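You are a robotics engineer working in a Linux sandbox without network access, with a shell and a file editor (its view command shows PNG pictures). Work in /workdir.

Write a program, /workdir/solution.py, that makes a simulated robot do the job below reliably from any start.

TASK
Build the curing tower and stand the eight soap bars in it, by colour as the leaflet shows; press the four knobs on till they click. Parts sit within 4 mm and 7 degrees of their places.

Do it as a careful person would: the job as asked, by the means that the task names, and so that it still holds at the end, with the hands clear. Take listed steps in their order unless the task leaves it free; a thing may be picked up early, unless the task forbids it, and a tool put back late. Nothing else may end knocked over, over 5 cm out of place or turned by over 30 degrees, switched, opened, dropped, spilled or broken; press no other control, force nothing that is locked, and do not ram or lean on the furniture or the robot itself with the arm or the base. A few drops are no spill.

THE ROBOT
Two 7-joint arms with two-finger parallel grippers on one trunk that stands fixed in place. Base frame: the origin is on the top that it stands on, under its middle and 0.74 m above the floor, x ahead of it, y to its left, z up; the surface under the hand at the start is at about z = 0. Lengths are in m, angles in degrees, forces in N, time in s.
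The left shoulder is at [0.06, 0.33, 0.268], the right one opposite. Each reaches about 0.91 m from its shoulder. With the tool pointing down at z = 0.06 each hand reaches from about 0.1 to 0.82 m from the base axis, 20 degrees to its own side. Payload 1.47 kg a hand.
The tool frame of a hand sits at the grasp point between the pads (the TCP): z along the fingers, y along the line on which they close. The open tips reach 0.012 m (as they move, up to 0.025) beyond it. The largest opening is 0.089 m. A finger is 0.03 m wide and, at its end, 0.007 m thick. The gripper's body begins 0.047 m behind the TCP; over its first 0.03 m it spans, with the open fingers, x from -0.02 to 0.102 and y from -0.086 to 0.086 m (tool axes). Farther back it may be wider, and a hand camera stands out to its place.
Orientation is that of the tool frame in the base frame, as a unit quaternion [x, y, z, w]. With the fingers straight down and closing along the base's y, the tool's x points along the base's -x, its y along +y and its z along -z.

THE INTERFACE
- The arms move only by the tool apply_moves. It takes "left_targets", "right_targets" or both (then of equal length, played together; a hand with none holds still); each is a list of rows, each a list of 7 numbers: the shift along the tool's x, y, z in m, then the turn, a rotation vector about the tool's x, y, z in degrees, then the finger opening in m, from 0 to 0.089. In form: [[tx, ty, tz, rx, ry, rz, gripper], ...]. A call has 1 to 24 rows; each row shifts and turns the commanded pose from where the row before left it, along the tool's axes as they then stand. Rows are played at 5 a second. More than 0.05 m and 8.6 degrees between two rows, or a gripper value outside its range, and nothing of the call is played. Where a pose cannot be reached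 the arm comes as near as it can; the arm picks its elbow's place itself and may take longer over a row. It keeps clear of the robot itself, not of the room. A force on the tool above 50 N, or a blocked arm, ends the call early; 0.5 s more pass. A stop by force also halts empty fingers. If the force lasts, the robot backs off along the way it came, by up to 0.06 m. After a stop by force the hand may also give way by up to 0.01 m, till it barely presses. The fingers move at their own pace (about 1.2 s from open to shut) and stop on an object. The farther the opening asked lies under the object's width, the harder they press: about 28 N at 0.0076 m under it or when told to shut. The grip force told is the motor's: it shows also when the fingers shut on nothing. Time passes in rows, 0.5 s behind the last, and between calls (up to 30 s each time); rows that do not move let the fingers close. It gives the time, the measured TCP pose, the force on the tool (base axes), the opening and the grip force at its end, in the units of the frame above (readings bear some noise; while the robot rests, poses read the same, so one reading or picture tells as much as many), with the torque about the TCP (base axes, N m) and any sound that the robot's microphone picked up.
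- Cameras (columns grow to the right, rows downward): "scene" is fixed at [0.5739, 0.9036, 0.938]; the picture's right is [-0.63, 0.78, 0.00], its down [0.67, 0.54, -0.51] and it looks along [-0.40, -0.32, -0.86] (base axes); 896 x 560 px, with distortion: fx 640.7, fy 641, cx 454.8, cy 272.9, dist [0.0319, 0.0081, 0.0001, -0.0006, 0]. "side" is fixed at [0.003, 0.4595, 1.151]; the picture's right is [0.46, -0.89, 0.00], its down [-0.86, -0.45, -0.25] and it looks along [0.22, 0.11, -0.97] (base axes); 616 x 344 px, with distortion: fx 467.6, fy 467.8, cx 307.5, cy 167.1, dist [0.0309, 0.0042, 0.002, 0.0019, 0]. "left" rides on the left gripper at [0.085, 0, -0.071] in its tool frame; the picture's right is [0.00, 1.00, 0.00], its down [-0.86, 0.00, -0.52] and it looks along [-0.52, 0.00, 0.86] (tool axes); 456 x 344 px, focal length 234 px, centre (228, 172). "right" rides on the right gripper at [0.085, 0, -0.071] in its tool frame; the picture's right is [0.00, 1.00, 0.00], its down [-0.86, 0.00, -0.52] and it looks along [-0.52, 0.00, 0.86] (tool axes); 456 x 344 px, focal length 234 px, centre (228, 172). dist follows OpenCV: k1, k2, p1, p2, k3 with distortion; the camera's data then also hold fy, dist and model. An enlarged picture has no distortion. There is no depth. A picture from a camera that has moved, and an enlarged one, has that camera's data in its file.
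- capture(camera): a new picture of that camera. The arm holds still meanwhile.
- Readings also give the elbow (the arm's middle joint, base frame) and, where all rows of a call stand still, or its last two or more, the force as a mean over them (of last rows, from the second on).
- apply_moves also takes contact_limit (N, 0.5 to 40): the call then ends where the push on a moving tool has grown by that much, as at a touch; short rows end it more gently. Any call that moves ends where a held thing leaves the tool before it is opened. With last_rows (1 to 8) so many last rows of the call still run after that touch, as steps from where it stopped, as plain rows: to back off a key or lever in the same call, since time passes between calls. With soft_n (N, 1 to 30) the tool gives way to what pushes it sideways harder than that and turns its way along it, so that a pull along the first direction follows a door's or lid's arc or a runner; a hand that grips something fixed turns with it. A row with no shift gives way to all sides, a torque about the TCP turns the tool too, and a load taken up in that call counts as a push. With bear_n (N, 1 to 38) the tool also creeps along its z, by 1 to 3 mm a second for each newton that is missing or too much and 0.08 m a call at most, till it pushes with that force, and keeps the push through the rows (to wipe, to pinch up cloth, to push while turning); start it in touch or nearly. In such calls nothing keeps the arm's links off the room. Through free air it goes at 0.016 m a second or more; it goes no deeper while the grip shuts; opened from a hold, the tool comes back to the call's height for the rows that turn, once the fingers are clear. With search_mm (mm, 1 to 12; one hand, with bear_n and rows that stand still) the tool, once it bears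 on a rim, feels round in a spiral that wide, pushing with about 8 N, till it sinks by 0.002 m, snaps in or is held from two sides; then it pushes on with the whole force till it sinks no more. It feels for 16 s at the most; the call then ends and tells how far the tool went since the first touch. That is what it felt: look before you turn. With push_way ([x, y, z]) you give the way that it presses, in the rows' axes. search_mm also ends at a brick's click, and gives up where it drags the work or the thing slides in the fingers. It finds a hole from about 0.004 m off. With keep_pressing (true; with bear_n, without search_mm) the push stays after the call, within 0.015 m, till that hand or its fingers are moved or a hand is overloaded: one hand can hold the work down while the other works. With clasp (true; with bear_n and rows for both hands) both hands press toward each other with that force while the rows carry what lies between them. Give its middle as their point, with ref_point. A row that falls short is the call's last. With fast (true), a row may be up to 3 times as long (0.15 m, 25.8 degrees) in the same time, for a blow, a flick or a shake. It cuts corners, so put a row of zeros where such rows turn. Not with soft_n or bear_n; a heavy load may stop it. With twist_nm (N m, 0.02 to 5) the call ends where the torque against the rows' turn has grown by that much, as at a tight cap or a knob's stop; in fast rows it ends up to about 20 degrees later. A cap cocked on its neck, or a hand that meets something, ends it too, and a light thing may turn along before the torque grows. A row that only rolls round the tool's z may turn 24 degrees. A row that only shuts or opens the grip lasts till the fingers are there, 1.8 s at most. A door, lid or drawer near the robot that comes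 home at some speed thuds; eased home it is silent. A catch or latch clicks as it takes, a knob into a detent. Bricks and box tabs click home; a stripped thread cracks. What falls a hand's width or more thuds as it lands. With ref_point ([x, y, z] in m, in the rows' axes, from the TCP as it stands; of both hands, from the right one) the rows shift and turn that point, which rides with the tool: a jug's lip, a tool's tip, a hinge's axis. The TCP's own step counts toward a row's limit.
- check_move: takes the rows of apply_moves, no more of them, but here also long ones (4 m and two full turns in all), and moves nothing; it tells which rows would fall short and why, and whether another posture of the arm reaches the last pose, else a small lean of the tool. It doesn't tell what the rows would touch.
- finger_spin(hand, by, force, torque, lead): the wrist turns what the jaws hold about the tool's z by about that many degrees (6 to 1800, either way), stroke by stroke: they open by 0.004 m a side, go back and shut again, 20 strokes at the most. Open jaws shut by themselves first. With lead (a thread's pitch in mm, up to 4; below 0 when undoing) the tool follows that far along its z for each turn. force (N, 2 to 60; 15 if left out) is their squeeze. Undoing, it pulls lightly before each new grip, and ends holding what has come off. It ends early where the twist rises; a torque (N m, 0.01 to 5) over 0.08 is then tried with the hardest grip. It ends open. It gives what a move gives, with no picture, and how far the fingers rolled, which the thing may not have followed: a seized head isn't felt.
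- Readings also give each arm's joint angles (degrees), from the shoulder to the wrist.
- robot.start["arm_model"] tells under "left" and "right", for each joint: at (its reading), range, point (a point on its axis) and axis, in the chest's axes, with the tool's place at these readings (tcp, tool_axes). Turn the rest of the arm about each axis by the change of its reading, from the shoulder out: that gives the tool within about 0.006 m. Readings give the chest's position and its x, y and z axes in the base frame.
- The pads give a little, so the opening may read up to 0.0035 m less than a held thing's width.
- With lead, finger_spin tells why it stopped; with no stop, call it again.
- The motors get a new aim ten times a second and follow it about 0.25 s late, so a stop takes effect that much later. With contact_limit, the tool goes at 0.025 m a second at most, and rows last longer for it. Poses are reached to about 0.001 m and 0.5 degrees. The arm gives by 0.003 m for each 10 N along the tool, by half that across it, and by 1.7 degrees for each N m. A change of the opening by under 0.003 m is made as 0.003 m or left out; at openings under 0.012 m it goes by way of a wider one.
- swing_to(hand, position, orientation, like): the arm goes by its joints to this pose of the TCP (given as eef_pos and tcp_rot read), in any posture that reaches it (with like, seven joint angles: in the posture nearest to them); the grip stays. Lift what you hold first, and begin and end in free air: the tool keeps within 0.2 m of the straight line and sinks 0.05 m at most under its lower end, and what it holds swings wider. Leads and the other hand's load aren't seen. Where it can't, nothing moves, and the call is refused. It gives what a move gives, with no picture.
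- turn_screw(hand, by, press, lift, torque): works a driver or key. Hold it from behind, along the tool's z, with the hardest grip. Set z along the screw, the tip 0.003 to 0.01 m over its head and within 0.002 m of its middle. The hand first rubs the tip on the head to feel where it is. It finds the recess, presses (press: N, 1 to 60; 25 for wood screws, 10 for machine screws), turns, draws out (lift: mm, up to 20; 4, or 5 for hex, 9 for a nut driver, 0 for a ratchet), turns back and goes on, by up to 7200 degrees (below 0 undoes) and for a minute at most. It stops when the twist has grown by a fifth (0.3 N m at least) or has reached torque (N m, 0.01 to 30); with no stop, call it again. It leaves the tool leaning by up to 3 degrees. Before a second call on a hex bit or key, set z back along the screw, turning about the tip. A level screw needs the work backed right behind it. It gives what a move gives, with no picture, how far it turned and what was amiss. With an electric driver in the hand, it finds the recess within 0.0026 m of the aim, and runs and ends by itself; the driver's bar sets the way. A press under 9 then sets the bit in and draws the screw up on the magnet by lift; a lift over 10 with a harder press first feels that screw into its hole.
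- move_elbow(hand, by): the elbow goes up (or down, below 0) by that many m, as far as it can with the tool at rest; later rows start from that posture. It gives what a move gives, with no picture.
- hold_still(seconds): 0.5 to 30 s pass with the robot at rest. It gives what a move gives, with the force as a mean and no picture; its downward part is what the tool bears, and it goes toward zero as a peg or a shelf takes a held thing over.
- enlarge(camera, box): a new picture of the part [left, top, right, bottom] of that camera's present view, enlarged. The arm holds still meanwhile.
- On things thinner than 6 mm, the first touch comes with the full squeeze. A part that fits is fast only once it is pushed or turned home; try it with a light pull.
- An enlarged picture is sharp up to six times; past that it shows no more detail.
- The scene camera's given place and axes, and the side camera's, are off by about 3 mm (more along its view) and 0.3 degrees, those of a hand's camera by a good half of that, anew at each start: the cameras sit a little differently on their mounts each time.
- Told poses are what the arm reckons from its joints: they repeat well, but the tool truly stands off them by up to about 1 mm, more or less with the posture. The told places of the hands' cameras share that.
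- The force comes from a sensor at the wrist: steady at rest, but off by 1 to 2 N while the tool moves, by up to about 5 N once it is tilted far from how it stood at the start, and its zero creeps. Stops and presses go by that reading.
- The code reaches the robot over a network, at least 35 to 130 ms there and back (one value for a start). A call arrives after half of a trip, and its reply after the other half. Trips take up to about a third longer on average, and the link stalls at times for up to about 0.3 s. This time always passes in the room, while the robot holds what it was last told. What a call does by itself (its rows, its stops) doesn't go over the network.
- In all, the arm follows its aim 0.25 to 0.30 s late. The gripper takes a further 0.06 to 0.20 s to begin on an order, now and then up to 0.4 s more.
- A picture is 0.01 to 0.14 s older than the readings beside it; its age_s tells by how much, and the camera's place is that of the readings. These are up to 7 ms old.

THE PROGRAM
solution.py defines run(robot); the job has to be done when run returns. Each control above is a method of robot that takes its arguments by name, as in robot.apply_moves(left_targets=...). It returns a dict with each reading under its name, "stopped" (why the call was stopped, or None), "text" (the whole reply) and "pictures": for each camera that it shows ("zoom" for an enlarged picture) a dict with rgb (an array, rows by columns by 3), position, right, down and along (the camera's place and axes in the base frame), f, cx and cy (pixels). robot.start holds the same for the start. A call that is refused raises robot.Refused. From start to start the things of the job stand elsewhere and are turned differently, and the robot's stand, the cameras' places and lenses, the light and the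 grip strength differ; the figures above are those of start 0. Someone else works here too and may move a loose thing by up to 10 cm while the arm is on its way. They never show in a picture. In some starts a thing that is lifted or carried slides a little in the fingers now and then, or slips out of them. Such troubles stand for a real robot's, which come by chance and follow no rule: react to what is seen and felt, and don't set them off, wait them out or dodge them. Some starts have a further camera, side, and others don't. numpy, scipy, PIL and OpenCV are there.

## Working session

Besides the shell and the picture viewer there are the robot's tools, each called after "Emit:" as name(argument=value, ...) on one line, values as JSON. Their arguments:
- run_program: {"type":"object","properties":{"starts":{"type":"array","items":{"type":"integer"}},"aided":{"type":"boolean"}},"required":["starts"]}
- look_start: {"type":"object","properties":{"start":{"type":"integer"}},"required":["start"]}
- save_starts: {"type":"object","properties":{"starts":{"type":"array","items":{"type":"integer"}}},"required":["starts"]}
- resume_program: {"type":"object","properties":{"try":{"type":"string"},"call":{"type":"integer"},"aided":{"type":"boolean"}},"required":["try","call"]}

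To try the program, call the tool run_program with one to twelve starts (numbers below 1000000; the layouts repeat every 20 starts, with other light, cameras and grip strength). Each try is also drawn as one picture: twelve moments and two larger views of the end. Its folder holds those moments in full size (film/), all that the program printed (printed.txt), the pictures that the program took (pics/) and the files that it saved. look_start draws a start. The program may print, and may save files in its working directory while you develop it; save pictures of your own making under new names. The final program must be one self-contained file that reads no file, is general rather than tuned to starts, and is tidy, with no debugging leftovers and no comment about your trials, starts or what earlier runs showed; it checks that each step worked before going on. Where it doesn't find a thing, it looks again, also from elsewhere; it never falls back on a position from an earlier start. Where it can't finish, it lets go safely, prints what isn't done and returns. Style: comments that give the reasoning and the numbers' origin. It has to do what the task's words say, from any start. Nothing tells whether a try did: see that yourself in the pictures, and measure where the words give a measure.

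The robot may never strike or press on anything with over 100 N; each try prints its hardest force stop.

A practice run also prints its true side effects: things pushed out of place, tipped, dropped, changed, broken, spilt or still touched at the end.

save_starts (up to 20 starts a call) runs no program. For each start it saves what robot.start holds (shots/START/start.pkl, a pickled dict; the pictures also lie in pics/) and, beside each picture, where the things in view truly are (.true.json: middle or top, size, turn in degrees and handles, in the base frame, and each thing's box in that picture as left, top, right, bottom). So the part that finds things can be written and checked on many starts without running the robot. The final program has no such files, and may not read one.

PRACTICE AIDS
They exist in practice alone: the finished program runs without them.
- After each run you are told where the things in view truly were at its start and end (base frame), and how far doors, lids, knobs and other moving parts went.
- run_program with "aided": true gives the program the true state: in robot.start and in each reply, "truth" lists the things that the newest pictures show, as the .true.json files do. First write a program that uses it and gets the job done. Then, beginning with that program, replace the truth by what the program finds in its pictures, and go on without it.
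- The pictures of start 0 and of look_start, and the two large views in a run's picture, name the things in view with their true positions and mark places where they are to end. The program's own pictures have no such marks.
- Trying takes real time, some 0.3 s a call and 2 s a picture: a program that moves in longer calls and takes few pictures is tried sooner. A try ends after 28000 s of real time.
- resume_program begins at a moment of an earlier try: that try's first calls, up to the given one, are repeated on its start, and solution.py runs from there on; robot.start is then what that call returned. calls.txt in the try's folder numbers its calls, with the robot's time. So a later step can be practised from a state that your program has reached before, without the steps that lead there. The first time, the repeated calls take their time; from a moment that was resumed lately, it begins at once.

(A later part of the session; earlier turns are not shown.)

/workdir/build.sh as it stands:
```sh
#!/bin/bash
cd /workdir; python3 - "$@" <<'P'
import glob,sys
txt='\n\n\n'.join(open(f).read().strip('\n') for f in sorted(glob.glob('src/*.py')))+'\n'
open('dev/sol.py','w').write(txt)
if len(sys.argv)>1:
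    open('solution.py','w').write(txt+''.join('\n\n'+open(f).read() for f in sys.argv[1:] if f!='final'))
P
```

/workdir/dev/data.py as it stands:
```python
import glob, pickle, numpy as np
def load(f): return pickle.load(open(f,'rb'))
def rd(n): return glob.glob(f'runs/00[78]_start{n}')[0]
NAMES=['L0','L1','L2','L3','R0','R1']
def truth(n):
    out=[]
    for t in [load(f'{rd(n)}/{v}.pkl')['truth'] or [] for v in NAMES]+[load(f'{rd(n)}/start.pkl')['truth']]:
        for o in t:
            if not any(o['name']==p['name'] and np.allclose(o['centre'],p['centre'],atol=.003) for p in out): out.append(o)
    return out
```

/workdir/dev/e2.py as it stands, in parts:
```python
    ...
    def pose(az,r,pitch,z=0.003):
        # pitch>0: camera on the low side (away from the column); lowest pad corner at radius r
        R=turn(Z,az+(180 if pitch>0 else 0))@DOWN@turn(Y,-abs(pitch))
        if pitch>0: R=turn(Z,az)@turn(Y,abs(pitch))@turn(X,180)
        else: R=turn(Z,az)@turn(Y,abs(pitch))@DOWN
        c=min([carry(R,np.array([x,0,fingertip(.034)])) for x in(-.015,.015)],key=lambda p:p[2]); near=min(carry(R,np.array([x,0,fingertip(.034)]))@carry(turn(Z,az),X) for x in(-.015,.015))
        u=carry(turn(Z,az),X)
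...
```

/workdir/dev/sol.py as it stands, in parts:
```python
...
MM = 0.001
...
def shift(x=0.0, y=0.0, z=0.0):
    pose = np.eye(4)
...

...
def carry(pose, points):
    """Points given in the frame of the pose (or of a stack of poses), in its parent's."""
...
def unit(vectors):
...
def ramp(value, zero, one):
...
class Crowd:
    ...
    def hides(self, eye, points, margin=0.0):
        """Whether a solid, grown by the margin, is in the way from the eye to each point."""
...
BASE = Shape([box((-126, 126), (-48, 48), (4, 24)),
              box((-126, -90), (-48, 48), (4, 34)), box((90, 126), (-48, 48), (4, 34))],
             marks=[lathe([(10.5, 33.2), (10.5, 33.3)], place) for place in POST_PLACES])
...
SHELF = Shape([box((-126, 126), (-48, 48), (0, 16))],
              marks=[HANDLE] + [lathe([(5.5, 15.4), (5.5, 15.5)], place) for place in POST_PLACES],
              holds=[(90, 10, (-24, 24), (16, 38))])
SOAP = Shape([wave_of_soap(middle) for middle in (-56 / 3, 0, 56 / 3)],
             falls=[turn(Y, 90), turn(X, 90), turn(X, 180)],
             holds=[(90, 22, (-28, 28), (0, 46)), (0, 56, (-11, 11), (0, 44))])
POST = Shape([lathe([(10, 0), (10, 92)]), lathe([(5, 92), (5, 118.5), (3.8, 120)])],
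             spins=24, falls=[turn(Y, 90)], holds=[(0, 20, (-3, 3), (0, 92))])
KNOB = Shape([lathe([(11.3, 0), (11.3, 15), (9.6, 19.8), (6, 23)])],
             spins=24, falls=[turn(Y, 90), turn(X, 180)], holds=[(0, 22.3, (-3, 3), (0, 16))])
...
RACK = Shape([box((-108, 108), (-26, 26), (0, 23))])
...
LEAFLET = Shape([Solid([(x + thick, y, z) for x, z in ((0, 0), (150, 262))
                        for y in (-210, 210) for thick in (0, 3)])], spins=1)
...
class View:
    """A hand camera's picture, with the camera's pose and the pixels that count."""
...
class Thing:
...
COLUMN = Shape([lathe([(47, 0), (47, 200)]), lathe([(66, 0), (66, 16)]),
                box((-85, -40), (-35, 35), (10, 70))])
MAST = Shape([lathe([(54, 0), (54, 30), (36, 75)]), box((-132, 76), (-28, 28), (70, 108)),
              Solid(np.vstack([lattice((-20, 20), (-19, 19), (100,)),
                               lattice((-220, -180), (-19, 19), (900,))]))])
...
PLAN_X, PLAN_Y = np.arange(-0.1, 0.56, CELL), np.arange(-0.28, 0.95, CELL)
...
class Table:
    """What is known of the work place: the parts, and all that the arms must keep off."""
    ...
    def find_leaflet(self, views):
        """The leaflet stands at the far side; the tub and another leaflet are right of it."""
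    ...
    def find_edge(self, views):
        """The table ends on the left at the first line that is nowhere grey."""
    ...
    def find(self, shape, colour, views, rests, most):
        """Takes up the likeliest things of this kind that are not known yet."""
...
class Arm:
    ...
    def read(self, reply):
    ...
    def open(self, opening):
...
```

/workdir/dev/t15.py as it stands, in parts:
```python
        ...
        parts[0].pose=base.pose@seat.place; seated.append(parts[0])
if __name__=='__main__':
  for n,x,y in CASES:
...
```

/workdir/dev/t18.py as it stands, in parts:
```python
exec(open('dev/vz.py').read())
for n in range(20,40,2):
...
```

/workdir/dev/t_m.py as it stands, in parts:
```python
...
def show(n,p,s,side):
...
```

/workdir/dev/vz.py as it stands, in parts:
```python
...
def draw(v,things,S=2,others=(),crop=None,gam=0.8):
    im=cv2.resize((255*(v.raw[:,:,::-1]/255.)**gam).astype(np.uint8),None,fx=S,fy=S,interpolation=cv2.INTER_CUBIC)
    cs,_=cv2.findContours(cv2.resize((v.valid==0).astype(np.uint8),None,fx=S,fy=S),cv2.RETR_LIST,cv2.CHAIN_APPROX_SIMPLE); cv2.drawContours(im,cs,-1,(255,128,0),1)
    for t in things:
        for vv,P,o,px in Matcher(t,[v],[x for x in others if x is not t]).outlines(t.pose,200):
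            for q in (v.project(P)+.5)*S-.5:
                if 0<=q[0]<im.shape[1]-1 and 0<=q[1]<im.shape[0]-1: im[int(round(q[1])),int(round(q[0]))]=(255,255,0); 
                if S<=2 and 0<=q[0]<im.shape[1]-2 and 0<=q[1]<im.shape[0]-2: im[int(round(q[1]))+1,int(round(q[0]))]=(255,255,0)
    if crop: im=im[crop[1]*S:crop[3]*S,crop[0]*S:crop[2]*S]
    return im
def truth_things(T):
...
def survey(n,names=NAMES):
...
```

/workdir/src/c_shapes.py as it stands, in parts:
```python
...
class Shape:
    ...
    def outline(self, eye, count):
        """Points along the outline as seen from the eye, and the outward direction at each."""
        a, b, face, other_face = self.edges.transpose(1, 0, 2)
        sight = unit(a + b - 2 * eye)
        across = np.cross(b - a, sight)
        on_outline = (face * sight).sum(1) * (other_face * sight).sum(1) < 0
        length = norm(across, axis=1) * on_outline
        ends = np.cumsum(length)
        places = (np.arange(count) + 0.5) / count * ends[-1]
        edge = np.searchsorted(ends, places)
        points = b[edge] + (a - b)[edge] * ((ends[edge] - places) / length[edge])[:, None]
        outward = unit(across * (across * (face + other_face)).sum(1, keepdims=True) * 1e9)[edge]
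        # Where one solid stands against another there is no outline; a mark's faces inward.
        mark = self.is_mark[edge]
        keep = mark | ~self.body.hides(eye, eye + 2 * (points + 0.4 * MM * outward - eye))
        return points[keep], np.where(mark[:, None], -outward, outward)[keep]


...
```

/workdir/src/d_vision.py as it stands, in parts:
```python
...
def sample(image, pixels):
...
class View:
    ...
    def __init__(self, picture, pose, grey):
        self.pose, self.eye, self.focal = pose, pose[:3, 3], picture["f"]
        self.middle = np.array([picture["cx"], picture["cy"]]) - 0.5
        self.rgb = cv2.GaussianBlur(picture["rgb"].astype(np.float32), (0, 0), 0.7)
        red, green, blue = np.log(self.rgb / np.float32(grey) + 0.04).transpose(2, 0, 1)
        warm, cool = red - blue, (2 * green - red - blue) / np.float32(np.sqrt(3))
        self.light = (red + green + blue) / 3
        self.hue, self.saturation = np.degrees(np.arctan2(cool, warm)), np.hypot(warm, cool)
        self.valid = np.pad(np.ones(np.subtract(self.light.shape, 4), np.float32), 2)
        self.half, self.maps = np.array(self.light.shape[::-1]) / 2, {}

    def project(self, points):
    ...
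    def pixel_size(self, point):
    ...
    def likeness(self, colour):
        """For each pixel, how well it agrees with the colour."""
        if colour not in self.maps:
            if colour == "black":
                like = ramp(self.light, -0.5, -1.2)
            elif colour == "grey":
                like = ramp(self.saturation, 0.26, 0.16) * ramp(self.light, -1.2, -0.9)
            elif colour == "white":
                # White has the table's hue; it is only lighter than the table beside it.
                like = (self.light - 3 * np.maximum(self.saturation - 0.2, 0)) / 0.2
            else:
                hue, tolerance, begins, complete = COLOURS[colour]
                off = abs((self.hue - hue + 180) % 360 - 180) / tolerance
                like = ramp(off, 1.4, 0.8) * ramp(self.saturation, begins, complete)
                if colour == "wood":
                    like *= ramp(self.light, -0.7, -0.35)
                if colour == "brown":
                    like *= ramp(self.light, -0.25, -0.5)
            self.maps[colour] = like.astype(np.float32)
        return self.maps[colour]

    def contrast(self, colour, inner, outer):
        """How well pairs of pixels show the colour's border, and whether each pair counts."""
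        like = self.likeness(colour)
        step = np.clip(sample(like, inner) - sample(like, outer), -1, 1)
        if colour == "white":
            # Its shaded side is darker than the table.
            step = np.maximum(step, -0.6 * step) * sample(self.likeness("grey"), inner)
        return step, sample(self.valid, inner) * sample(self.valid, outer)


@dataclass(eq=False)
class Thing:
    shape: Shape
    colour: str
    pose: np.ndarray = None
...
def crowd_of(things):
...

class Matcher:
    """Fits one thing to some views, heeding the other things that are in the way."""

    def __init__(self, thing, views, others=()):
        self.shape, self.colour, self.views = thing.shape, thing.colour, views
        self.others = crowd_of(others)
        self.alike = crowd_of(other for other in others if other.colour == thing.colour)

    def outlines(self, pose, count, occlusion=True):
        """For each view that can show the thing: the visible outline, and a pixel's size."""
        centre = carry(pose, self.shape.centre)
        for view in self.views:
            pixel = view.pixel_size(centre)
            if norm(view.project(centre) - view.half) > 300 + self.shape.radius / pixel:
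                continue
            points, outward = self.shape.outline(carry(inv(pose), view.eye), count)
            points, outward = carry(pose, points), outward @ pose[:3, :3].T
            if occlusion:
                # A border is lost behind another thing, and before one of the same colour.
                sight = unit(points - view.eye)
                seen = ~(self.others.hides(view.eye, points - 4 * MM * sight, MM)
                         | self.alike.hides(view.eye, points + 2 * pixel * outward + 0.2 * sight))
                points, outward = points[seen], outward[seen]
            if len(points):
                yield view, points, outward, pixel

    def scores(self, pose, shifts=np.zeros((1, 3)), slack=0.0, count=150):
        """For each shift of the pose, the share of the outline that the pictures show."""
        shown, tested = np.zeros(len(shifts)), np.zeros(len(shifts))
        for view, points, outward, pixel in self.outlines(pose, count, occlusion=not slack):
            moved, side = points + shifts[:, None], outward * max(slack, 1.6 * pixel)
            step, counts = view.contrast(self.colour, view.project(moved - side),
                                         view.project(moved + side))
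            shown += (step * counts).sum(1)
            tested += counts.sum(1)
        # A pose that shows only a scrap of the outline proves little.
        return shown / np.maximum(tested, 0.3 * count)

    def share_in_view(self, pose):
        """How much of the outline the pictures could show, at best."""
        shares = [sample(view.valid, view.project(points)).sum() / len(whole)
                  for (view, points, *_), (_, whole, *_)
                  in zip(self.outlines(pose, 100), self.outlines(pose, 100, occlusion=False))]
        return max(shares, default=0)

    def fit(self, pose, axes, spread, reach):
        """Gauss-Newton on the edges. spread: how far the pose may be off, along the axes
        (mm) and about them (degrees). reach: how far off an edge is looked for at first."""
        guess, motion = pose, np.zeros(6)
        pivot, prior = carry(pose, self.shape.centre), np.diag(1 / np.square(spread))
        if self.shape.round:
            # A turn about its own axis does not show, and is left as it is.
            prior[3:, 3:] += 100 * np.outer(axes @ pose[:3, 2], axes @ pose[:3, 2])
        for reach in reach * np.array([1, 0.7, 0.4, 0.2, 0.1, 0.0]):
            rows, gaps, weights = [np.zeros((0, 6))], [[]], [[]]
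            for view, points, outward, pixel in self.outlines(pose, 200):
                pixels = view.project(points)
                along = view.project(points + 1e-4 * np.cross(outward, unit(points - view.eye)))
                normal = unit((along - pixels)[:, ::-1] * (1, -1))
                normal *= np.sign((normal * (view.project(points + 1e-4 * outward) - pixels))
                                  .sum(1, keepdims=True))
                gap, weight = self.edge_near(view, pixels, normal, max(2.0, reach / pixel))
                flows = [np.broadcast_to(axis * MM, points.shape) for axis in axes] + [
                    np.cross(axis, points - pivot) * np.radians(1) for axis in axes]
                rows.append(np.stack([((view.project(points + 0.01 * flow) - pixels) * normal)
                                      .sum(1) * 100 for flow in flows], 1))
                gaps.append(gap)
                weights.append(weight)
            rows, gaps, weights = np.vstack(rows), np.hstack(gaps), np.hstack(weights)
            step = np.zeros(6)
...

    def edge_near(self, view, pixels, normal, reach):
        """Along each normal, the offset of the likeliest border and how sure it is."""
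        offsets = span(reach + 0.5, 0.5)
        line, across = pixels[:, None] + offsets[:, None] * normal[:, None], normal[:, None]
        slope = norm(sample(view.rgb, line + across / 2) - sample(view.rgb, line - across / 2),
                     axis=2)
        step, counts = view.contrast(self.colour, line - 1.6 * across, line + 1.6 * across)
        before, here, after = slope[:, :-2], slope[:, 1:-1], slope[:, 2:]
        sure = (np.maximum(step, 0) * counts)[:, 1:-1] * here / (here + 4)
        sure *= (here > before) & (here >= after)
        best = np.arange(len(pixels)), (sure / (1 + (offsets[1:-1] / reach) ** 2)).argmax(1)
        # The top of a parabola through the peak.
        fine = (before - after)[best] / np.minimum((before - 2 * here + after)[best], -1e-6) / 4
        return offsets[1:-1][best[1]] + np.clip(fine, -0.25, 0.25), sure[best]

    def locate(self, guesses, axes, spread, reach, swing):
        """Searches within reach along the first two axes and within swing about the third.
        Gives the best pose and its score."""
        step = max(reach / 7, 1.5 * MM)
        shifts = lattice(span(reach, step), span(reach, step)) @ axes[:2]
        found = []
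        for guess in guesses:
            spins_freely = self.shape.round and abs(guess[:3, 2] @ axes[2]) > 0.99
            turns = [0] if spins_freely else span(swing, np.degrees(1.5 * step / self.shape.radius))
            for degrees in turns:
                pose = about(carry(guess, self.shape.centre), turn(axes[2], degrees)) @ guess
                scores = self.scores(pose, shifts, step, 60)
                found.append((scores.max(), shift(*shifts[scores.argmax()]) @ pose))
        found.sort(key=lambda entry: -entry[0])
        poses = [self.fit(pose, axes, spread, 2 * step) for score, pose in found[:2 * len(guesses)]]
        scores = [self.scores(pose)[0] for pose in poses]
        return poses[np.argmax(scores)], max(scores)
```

```bash
cd /workdir && head -100 runs/015_start0/printed.txt; ls runs/015_start0 | head -60; cat > dev/sv.py <<'E'
# usage: sv.py rundir out.png cols scale n n n ...
exec(open('dev/vz.py').read())
import pickle,glob
SH=dict(BASE=BASE,SHELF=SHELF,POST=POST,KNOB=KNOB,SOAP=SOAP,RACK=RACK,LEAFLET=LEAFLET,COLUMN=COLUMN,MAST=MAST)
def lv(r,n):
    f=glob.glob(f'runs/{r}*/**/v{n:03d}.pkl',recursive=True)[0]
    d=pickle.load(open(f,'rb')); v=View(d['pic'],d['tool']@d['mount'],d['grey']); v.valid=np.float32(d['valid']); v.raw=d['pic']['rgb']; v.tool=d['tool']; v.d=d
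    v.things=[Thing(SH[s],c,p) for s,c,p,l in d['parts']]
    v.load=next((t for t,e in zip(v.things,d['parts']) if e[3]),None)
    return v
if __name__=='__main__':
    r,out,cols,S=sys.argv[1],sys.argv[2],int(sys.argv[3]),int(sys.argv[4])
    ims=[]
    for n in sys.argv[5:]:
        v=lv(r,int(n)); im=draw(v,[t for t in v.things if t.shape not in (COLUMN,MAST)],S,v.things)
        cv2.putText(im,n,(5,20),0,.7,(0,0,255),2); ims.append(im)
    while len(ims)%cols: ims.append(ims[0]*0)
    cv2.imwrite(out,np.vstack([np.hstack(ims[i:i+cols]) for i in range(0,len(ims),cols)]))
E
python3 dev/sv.py 015 /tmp/a.png 2 2 30 31 9 10
```

```text
  [v1 t=9 cpu=1]
  [v2 t=12 cpu=1]
  [v3 t=23 cpu=1]
  [v4 t=27 cpu=1]
  [v5 t=32 cpu=2]
  [v6 t=36 cpu=2]
found wood [0.358 0.51  0.008] up 1.0 score 0.78
found wood [0.215 0.5   0.019] up 1.0 score 0.70
found purple [0.098 0.617 0.024] up 1.0 score 0.82
found purple [0.389 0.781 0.024] up 1.0 score 0.80
found green [0.368 0.7   0.024] up 1.0 score 0.95
found green [0.071 0.744 0.024] up 1.0 score 0.90
found brown [0.241 0.151 0.066] up 1.0 score 0.76
found brown [0.24  0.306 0.066] up 1.0 score 0.66
found brown [0.241 0.202 0.066] up 1.0 score 0.66
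found brown [0.24  0.255 0.066] up 1.0 score 0.64
found white [0.338 0.319 0.012] up 1.0 score 0.77
found white [0.186 0.226 0.012] up 1.0 score 0.77
found white [0.294 0.315 0.012] up 1.0 score 0.75
found white [0.09  0.446 0.012] up 1.0 score 0.65
found yellow [0.178 0.753 0.024] up 1.0 score 0.87
found yellow [0.251 0.657 0.024] up 1.0 score 0.76
found pink [0.268 0.84  0.024] up 1.0 score 0.92
found pink [0.159 0.687 0.024] up 1.0 score 0.88
== purple bar [-0.066  0.   ]
  take left at [0.098 0.617 0.024] width 0.022 tool [ 0.  7. 51.] tilt 15
  [v7 t=64 cpu=21]
  review purple 0.00 share 1.00 score 0.89 moved [-0.   0.5]
  [v8 t=75 cpu=21]
  load score 0.50 shift [ 0.8 -1.   0. ] turn [ 0.   0.  -3.5]
  tower score 0.83 shift [ 0.6  0.7 -0.7] turn -0.15
  [v9 t=79 cpu=21]
  load score 0.63 shift [-0.5  0.3  0. ] turn [0.  0.  3.8]
  tower score 0.85 shift [-0.4  0.  -0.1] turn -0.01
  touch at [ 0.9  0.2 -0.6]
  [v10 t=86 cpu=21]
  seated score 0.92 off [ 0.4 -0.4 -0.3] [-0.   0.  -0.5]
== green bar [-0.024  0.   ]
  take left at [0.368 0.7   0.024] width 0.022 tool [ 0.  0. 48.] tilt 0
  [v11 t=94 cpu=22]
  review purple 0.08 share 1.00 score 0.76 moved [0.2 0.2]
  review green 0.00 share 1.00 score 0.97 moved [0.5 0.3]
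  [v12 t=106 cpu=22]
  load score 0.58 shift [ 7.2 -2.   0. ] turn [ 0.  -0.   0.4]
  tower score 0.96 shift [ 0.8  0.1 -0.1] turn -0.03
  [v13 t=110 cpu=22]
  load score 0.80 shift [0.5 0.3 0. ] turn [ 0.  -0.  -2.6]
  tower score 0.88 shift [ 0.7 -0.3 -0.2] turn -0.05
  touch at [ 0.2  0.5 -1.8]
  [v14 t=117 cpu=22]
  seated score 0.97 off [-0.   0.  -0.8] [-0.   0.3  0.1]
== green bar [0.024 0.   ]
  take left at [0.071 0.744 0.024] width 0.022 tool [ 0.  0. 47.] tilt 0
  [v15 t=126 cpu=23]
  review green 0.00 share 1.00 score 0.96 moved [0.2 0.9]
  review pink 0.10 share 1.00 score 0.91 moved [0.2 0.8]
  [v16 t=138 cpu=23]
  load score 0.56 shift [ 2.4 -1.3  0. ] turn [ 0.  -0.  -2.2]
  tower score 0.93 shift [-0.8  0.3  0. ] turn 0.02
  [v17 t=142 cpu=24]
  load score 0.71 shift [0.3 0.1 0. ] turn [ 0.  -0.  -1.5]
  tower score 0.89 shift [ 0.6 -0.1 -0. ] turn 0.09
  touch at [0.4 0.1 0.7]
  [v18 t=149 cpu=24]
  seated score 0.93 off [ 0.5  0.9 -0.8] [ 0.1 -0.4 -0.5]
== purple bar [0.066 0.   ]
  take left at [0.389 0.781 0.024] width 0.022 tool [ 0.  0. 48.] tilt 0
  [v19 t=157 cpu=24]
  review purple 0.00 share 1.00 score 0.92 moved [-0.5 -0.1]
  [v20 t=168 cpu=24]
  load score 0.40 shift [ 0.3 -0.7  0. ] turn [0.  0.  0.4]
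  tower score 0.66 shift [-2.5 -0.2  0.2] turn -0.02
  [v21 t=172 cpu=24]
  load score 0.49 shift [ 0.3 -0.4  0. ] turn [ 0.   0.  -0.1]
  tower score 0.51 shift [-3.4  0.9 -0. ] turn -1.83
  touch at [-0.  -0.1  4.9]
  SEARCH to [-0.3 -1.2 -0.4]
  [v22 t=183 cpu=25]
  seated score 0.84 off [-1.  -0.8 -0.5] [-0.1  0.   1.1]
== post [-0.108 -0.031]
  take left at [0.24  0.306 0.066] width 0.02 tool [ 0.  0. 94.] tilt 0
  [v23 t=214 cpu=41]
  review brown 0.00 share 0.72 score 0.83 moved [-0.7  0.3]
  review brown 0.10 share 0.74 score 0.90 moved [-1.4  0.2]
  review brown 0.05 share 0.72 score 0.88 moved [-0.7  0. ]
  review white 0.10 share 1.00 score 0.92 moved [0.7 1.4]
  review white 0.10 share 1.00 score 0.69 moved [-1.3 -0.7]
  review white 0.05 share 1.00 score 0.93 moved [-0.1  0.7]
  [v24 t=225 cpu=42]
  load score 0.85 shift [ 0.9 -1.7  0. ] turn [0.  0.1 0.3]
  tower score 0.63 shift [ 3.2 -1.  -0.1] turn 1.82
  [v25 t=228 cpu=42]
  load score 0.79 shift [ 1.1 -0.9  0. ] turn [-0.   0.   1.2]
  tower score 0.33 shift [-0.2 -0.3 -0.1] turn 0.30
  tower score 0.31 shift [-5.4  0.8  0. ] turn -3.27
  tower score 0.33 shift [-0.2 -0.3 -0.1] turn 0.30
post: the tower is not to be seen
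  [v26 t=233 cpu=42]
  load score 0.85 shift [-0.6  0.4  0. ] turn [ 0.   0.  -0.8]
  tower score 0.45 shift [ 0.2 -0.4  0.1] turn 0.15
calls.txt
film
film.png
pics
printed.txt
solution.py
v001.pkl
v002.pkl
v003.pkl
v004.pkl
v005.pkl
v006.pkl
v007.pkl
v008.pkl
v009.pkl
v010.pkl
v011.pkl
v012.pkl
v013.pkl
v014.pkl
v015.pkl
v016.pkl
v017.pkl
v018.pkl
v019.pkl
v020.pkl
v021.pkl
v022.pkl
v023.pkl
v024.pkl
v025.pkl
v026.pkl
v027.pkl
v028.pkl
v029.pkl
v030.pkl
v031.pkl
v032.pkl
v033.pkl
v034.pkl
v035.pkl
v036.pkl
v037.pkl
v038.pkl
v039.pkl
v040.pkl
v041.pkl
```

View /tmp/a.png

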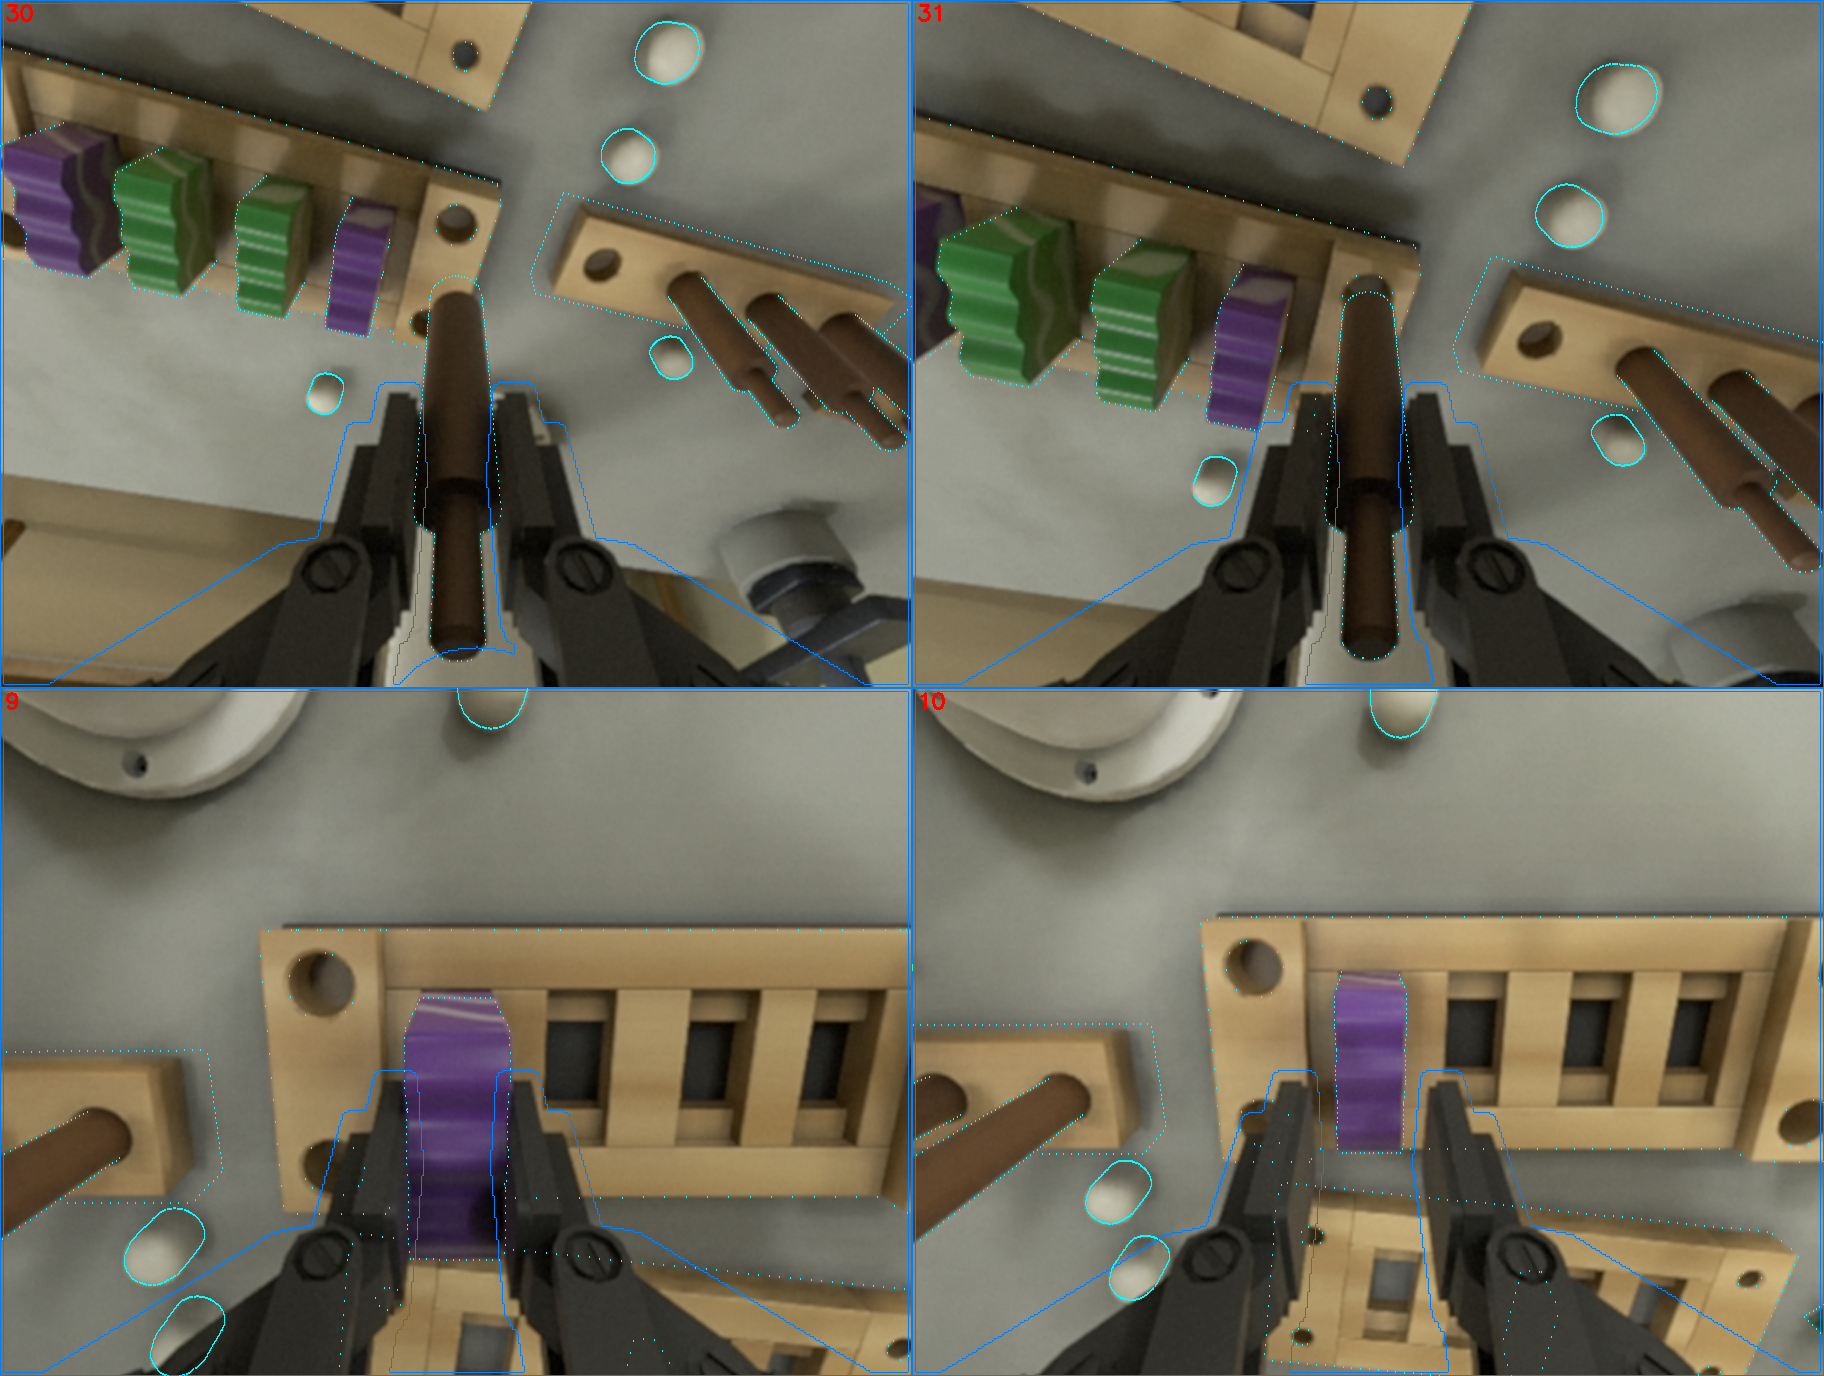

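```bash
cd /workdir && python3 dev/sv.py 015 /tmp/a.png 2 2 20 21 12 13
```

```text
(no output)
```

View /tmp/a.png

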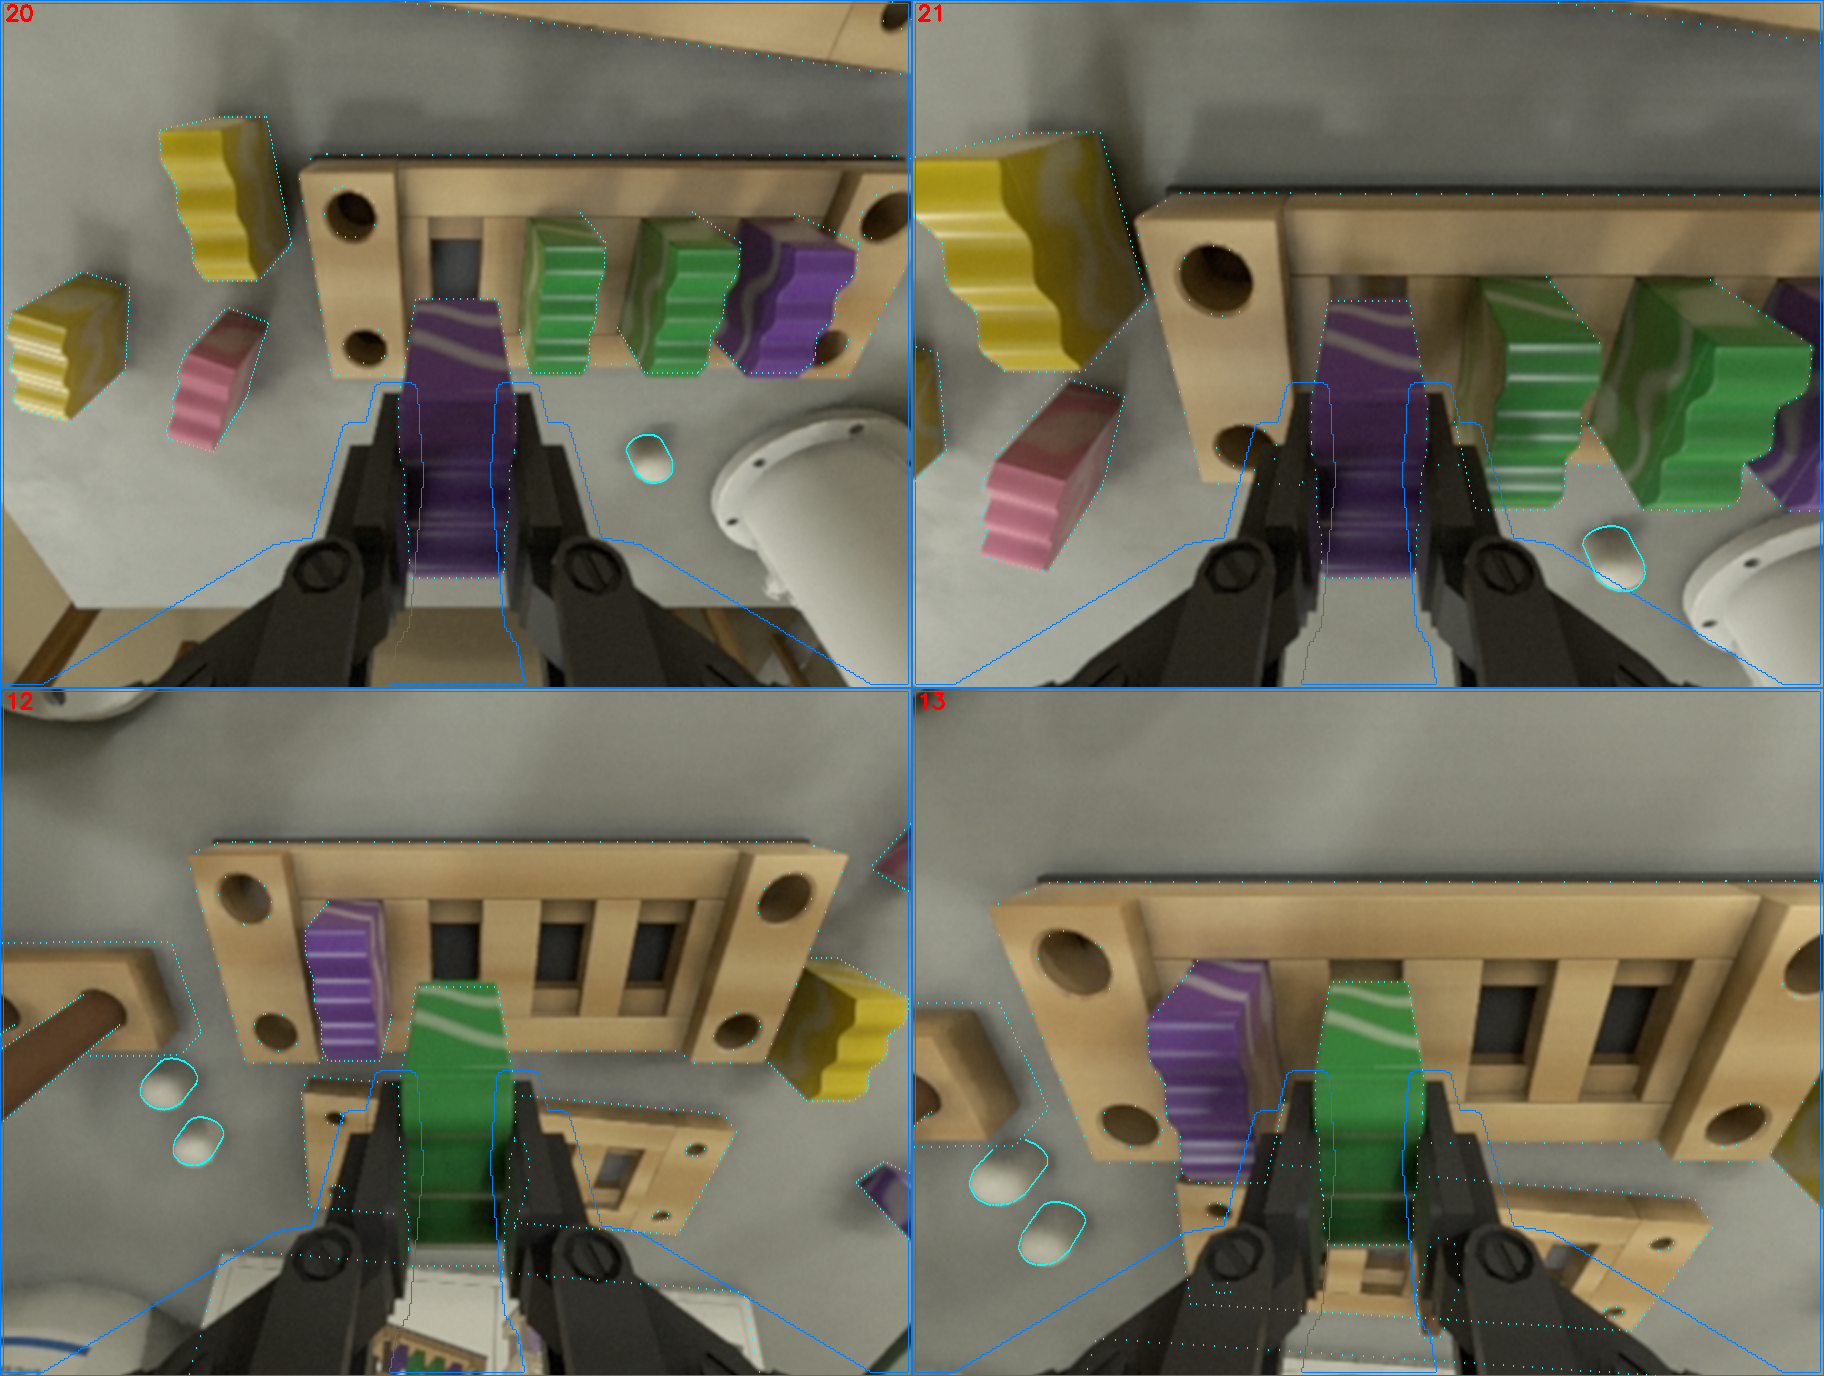

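```bash
cd /workdir && cat > /tmp/q.py <<'E'
import sys; sys.argv=['x']; __name__='x'
exec(open('dev/sv.py').read())
for n,x,ys in ((30,150,range(52,76,2)),(21,250,range(88,110,1))):
    v=lv('015',n)
    for y in ys: print(n,y,v.raw[y,x],f'h {v.hue[y,x]:.0f} s {v.saturation[y,x]:.2f} l {v.light[y,x]:.2f}')
E
python3 /tmp/q.py; cat dev/t5.py
```

```text
30 52 [41 38 28] h 14 s 0.25 l -1.02
30 54 [37 35 25] h 17 s 0.26 l -1.10
30 56 [31 29 21] h 19 s 0.27 l -1.25
30 58 [25 24 15] h 22 s 0.32 l -1.42
30 60 [23 22 14] h 23 s 0.31 l -1.52
30 62 [21 18 12] h 12 s 0.42 l -1.69
30 64 [33 25 11] h 12 s 0.74 l -1.36
30 66 [68 54 32] h 9 s 0.60 l -0.74
30 68 [65 50 27] h 10 s 0.71 l -0.78
30 70 [68 52 26] h 11 s 0.78 l -0.77
30 72 [68 52 25] h 11 s 0.80 l -0.76
30 74 [67 51 26] h 11 s 0.79 l -0.79
21 88 [58 60 54] h -177 s 0.03 l -0.56
21 89 [58 58 52] h -167 s 0.03 l -0.57
21 90 [57 58 52] h -162 s 0.02 l -0.60
21 91 [53 53 48] h -141 s 0.01 l -0.71
21 92 [38 37 32] h 1 s 0.03 l -0.98
21 93 [24 23 19] h 19 s 0.09 l -1.34
21 94 [18 18 13] h 21 s 0.15 l -1.55
21 95 [22 20 16] h 10 s 0.20 l -1.47
21 96 [32 28 19] h 8 s 0.33 l -1.20
21 97 [53 44 29] h 7 s 0.43 l -0.85
21 98 [73 61 39] h 8 s 0.48 l -0.61
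21 99 [80 66 39] h 9 s 0.55 l -0.53
21 100 [80 64 37] h 9 s 0.60 l -0.54
21 101 [80 63 37] h 9 s 0.63 l -0.56
21 102 [78 62 34] h 10 s 0.66 l -0.58
21 103 [77 60 32] h 10 s 0.70 l -0.59
21 104 [85 67 35] h 10 s 0.68 l -0.48
21 105 [104  84  50] h 9 s 0.58 l -0.29
21 106 [121  99  64] h 7 s 0.51 l -0.14
21 107 [126 104  68] h 6 s 0.49 l -0.08
21 108 [125 102  67] h 6 s 0.49 l -0.08
21 109 [123 101  65] h 7 s 0.50 l -0.09
exec(open('dev/vz.py').read())
import time,pickle
for n in map(int,sys.argv[1:]):
    V=survey(n); T=truth_things(truth(n)); t0=time.time(); W=Table(); W.find_leaflet(V); W.find_edge(V)
    line=f'{n} e{PLAN_Y[W.top.any(0)].max():.2f} '
    for nm,sh,c,cnt,z in [('S',SHELF,'wood',1,0),('B',BASE,'wood',1,0),('post',POST,'brown',4,.006)]+[(c[:2],SOAP,c,2,0) for c in('purple','green','pink','yellow')]+[('knob',KNOB,'white',4,0)]:
        C=W.find(sh,c,V,[shift(z=z)],cnt+(1 if sh in(SOAP,POST) else 2*(sh is KNOB)))
        line+=f'|{nm} '
        for t in C:
            p=t.pose; d=min([norm(o.pose[:2,3]-p[:2,3]) for o in T if o.shape is sh and o.colour==c]+[1])*1000
            line+=f'{t.score*100:.0f}'+(' ' if d<3 else f'[{d:.0f}] ' if d<9 else f'x({p[0,3]:.2f},{p[1,3]:.2f}) ' if t.score>.25 else 'x ')
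        for t in C[cnt:]: W.parts.remove(t)
    W.find_clutter(V); np.save(f'/tmp/cl{n}.npy',W.to_clutter)
    print(line,f'{time.time()-t0:.0f}s')
```

```bash
cd /workdir && python3 - <<'E'
import re
def sub(f,a,b,c=1):
    s=open(f).read(); assert s.count(a)>=1,(f,a); open(f,'w').write(s.replace(a,b) if c==0 else s.replace(a,b,c))
f='src/c_shapes.py'
sub(f,'''        """Points along the outline as seen from the eye, and the outward direction at each."""''',
'''        """Points along the outline as seen from the eye, the outward direction at each, and
        whether it belongs to a mark."""''')
sub(f,'''        return points[keep], np.where(mark[:, None], -outward, outward)[keep]''','''        return points[keep], outward[keep], mark[keep]''')
sub(f,'''        # Where one solid stands against another there is no outline; a mark's faces inward.''','''        # Where one solid stands against another there is no outline.''')
f='src/d_vision.py'
sub(f,'''                like = ramp(off, 1.4, 0.8) * ramp(self.saturation, begins, complete)
                if colour == "wood":
                    like *= ramp(self.light, -0.7, -0.35)
''','''                # Deep shade beside wood takes on a little of its hue.
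                tint = 0.2 * np.maximum(-0.3 - self.light, 0) * (colour == "wood")
                like = ramp(off, 1.4, 0.8) * ramp(self.saturation - tint, begins, complete)
''')
sub(f,'''        like = self.likeness(colour)
        step = np.clip(sample(like, inner) - sample(like, outer), -1, 1)
        if colour == "white":''','''        like = self.likeness("wood" if colour == "mark" else colour)
        step = np.clip(sample(like, inner) - sample(like, outer), -1, 1)
        if colour == "mark":
            # Within a mark it is darker than the wood round it, or it is not wood.
            darker = (sample(self.light, outer) - sample(self.light, inner)) / 0.3
            step = np.clip(np.maximum(darker, -step), 0, 1) * sample(like, outer)
        if colour == "white":''')
s=open(f).read()
a=s.index('class Matcher:'); b=s.index('    def fit(self')
s=s[:a]+'''class Matcher:
    """Fits a thing to some views, heeding the other things that are in the way. Riders are
    those of the others that move with it; their outlines count too."""

    def __init__(self, thing, views, others=(), riders=()):
        self.shape, self.views = thing.shape, views
        self.pieces = []
        for piece in (thing, *riders):
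            rest = [other for other in (thing, *others) if other is not piece]
            self.pieces.append((
                piece, np.eye(4) if piece is thing else inv(thing.pose) @ piece.pose, crowd_of(rest),
                crowd_of(other for other in rest if other.colour == piece.colour)))

    def outlines(self, pose, count, occlusion=True):
        """The visible stretches of outline: view, colour, points, outward, a pixel's size."""
        for view, (piece, offset, others, alike) in itertools.product(self.views, self.pieces):
            shape, placed = piece.shape, pose @ offset
            centre = carry(placed, shape.centre)
            pixel = view.pixel_size(centre)
            if norm(view.project(centre) - view.half) > 300 + shape.radius / pixel:
                continue
            points, outward, mark = shape.outline(carry(inv(placed), view.eye),
                                                  int(count * shape.radius / self.shape.radius))
            points, outward = carry(placed, points), outward @ placed[:3, :3].T
            seen = np.ones(len(points), bool)
            if occlusion:
                # A border is lost behind another thing, and before one of the same colour.
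                sight = unit(points - view.eye)
                seen = ~(others.hides(view.eye, points - 4 * MM * sight, MM)
                         | alike.hides(view.eye, points + 2 * pixel * outward + 0.2 * sight) & ~mark)
            for colour, chosen in ((piece.colour, seen & ~mark), ("mark", seen & mark)):
                if chosen.any():
                    yield view, colour, points[chosen], outward[chosen], pixel

    def scores(self, pose, shifts=np.zeros((1, 3)), slack=0.0, count=150):
        """For each shift of the pose, the share of the outline that the pictures show."""
        shown, tested = np.zeros(len(shifts)), np.zeros(len(shifts))
        for view, colour, points, outward, pixel in self.outlines(pose, count, not slack):
            moved, side = points + shifts[:, None], outward * max(slack, 1.6 * pixel)
            step, counts = view.contrast(colour, view.project(moved - side),
                                         view.project(moved + side))
            shown += (step * counts).sum(1)
            tested += counts.sum(1)
        # A pose that shows only a scrap of the outline proves little.
        return shown / np.maximum(tested, 0.3 * count)

    def share_in_view(self, pose):
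        """How much of the outline the pictures could show, at best."""
        seen = sum(sample(view.valid, view.project(points)).sum()
                   for view, _, points, *_ in self.outlines(pose, 100))
        return seen / max(1, sum(len(points) for _, _, points, *_ in self.outlines(pose, 100, False)))

'''+s[b:]
open(f,'w').write(s)
sub(f,'for view, points, outward, pixel in self.outlines(pose, 200):','for view, colour, points, outward, pixel in self.outlines(pose, 200):')
sub(f,'self.edge_near(view, pixels, normal, max(2.0, reach / pixel))','view.edge_near(colour, pixels, normal, max(2.0, reach / pixel))')
s=open(f).read()
a=s.index('    def edge_near('); b=s.index('    def locate(')
e=s[a:b]; s=s[:a]+s[b:]
e=e.replace('def edge_near(self, view, pixels','def edge_near(self, colour, pixels').replace('view.rgb','self.rgb').replace('view.contrast(self.colour,','self.contrast(colour,')
s=s.replace('\n\n@dataclass(eq=False)\nclass Thing:','\n'+e+'\n@dataclass(eq=False)\nclass Thing:')
s+='''
    def follow(self, pose, axes, spread, searches):
        """Fits a thing that is most likely about where it is expected. Each search, of a
        reach and a swing, moves it farther only if the pictures are clearly for that."""
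        best = self.fit(pose, axes, spread, 0.003)
        score = self.scores(best)[0]
        for reach, swing in searches:
            if score < 0.75:
                other, its_score = self.locate([pose], axes, np.multiply(spread, 3), reach, swing)
                if its_score > score + 0.1:
                    best, score = other, its_score
        return best, score
'''
open(f,'w').write(s)
sub('dev/vz.py','for vv,P,o,px in','for vv,cc,P,o,px in')
E
cat > dev/t5.py <<'E'
exec(open('dev/vz.py').read())
import time,pickle,io,contextlib
for n in map(int,sys.argv[1:]):
    V=survey(n); T=truth_things(truth(n)); t0=time.time(); W=Table(); W.find_leaflet(V); W.find_edge(V)
    line=f'{n} e{PLAN_Y[W.top.any(0)].max():.2f} '
    for nm,sh,c,cnt,z in [('S',SHELF,'wood',1,0),('B',BASE,'wood',1,0),('post',POST,'brown',4,.006)]+[(c[:2],SOAP,c,2,0) for c in('purple','green','pink','yellow')]+[('knob',KNOB,'white',4,0)]:
        k=len(W.parts); o=io.StringIO()
        with contextlib.redirect_stdout(o): W.find(sh,c,V,[shift(z=z)],cnt+(1 if sh in(SOAP,POST) else 2*(sh is KNOB)))
        C=W.parts[k:]; sc=[float(l.split()[-1]) for l in o.getvalue().splitlines()]
        line+=f'|{nm} '
        for t,s in zip(C,sc):
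            p=t.pose; d=min([norm(o.pose[:2,3]-p[:2,3]) for o in T if o.shape is sh and o.colour==c]+[1])*1000
            line+=f'{s*100:.0f}'+(' ' if d<3 else f'[{d:.0f}] ' if d<9 else f'x({p[0,3]:.2f},{p[1,3]:.2f}) ' if sh is not KNOB else '? ')
        for t in C[cnt:]: W.parts.remove(t)
    print(line,f'{time.time()-t0:.0f}s')
E
./build.sh; (python3 dev/t5.py 20 21 22 23 24 25 26 27 28 29 > /tmp/o1 2>&1 &  python3 dev/t5.py 30 31 32 33 34 35 36 37 38 39 > /tmp/o2 2>&1; wait); cat /tmp/o1 /tmp/o2
```

```text
20 e0.88 |S 84 |B 90 |post 68 66 64 61 |pu 77 60 |gr 97 93 |pi 92 82 |ye 91 79 |knob 84 79? 76? 68  23s
21 e0.68 |S 87 |B 90 |post 70 69 67 66 |pu 82 66 |gr 91 70 |pi 92 86 47x(0.35,-0.14) |ye 87 79 |knob 79 79 74? 71?  23s
22 e0.78 |S 92 |B 91 |post 71 70 67 66 |pu 76 59 |gr 95 94 |pi 94 72 |ye 93 73 |knob 77 75? 74? 69  25s
23 e0.78 |S 86 |B 87 |post 69 66 65 63 |pu 70 56 |gr 86 73 |pi 87 81 45x(0.35,-0.04) |ye 88 67 |knob 80? 77? 75 75  23s
24 e0.78 |S 93 |B 87 |post 69 68 67 66 |pu 69 55 |gr 92 82 |pi 92 82 |ye 87 78 |knob 76? 72? 69 68  23s
25 e0.58 |S 79[3] |B 73 |post 63[4] 57 54 45 |pu 68 57 |gr 81[4] 61[3] |pi 79[4] 71[4] |ye 71[3] 70[3] |knob 73 70 69? 64?  25s
26 e0.68 |S 91 |B 89 |post 75 74 72 70 |pu 90 83 |gr 89 79 |pi 96 89 50x(0.36,-0.13) |ye 94 90 |knob 78 73? 72? 67  26s
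27 e0.78 |S 93 |B 88 |post 68 63 60 56 |pu 86 64 |gr 97 87 |pi 97 91 |ye 94 82 |knob 77 74? 71? 69 61?  23s
28 e0.78 |S 82 |B 86 |post 66 62 56 55 |pu 77 55 |gr 90 81 |pi 81 77[3] |ye 76 59 |knob 80 77? 69?  22s
29 e0.78 |S 86 |B 91 |post 68 68 60 56 |pu 79 57 |gr 92 91 |pi 93 77 |ye 85 73 |knob 80? 75 75? 66 62?  22s
30 e0.68 |S 77 |B 92 |post 69 66 62 59 |pu 79 75 |gr 76 63 |pi 80 66 48x(0.35,-0.13) |ye 83 72 |knob 85? 84? 71 70  24s
31 e0.79 |S 85 |B 89 |post 71 69 66 65 |pu 76 62 |gr 88 84 |pi 86 81 |ye 81 78 |knob 77? 77 73  23s
32 e0.68 |S 86 |B 88 |post 69 60 59 53 |pu 77 67 |gr 92 77 |pi 93 81 47x(0.35,-0.13) |ye 86 82 |knob 81 76? 73? 70 64?  24s
33 e0.68 |S 83 |B 93 |post 81 80 76 74 |pu 82 56 |gr 86 |pi 92 70 50x(0.35,-0.13) |ye 89 74 |knob 87 79? 73 68  25s
34 e0.88 |S 83 |B 84 |post 73 70 62 57 |pu 82 47 |gr 97 90 |pi 85 75 46x(0.36,0.07) |ye 91 87 |knob 82 73 72? 63?  24s
35 e0.59 |S 93 |B 91 |post 72 63 60 58 |pu 82 72 |gr 92 |pi 90 85 55x(0.35,-0.24) |ye 91 87 |knob 75? 72 68 68?  23s
36 e0.78 |S 89 |B 85 |post 71 64 62 59 |pu 80 63 |gr 95 92 |pi 92 87 46x(0.36,-0.04) |ye 87 |knob 79? 73 71 69? 60?  22s
37 e0.68 |S 91 |B 91 |post 69 68 65 65 |pu 74 66 |gr 89 86 |pi 88 48x(0.35,-0.14) |ye 84 81 |knob 82? 80 75 71?  23s
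38 e0.88 |S 88 |B 87 |post 62 55 52 45 |pu 92 83 |gr 90 72 |pi 97 91 |ye 94 89 |knob 89? 69 68? 68  22s
39 e0.78 |S 88 |B 89 |post 70 69 67 66 |pu 87 61 |gr 92 89 |pi 94 91 |ye 86 82 |knob 74 70? 70? 64  24s
```

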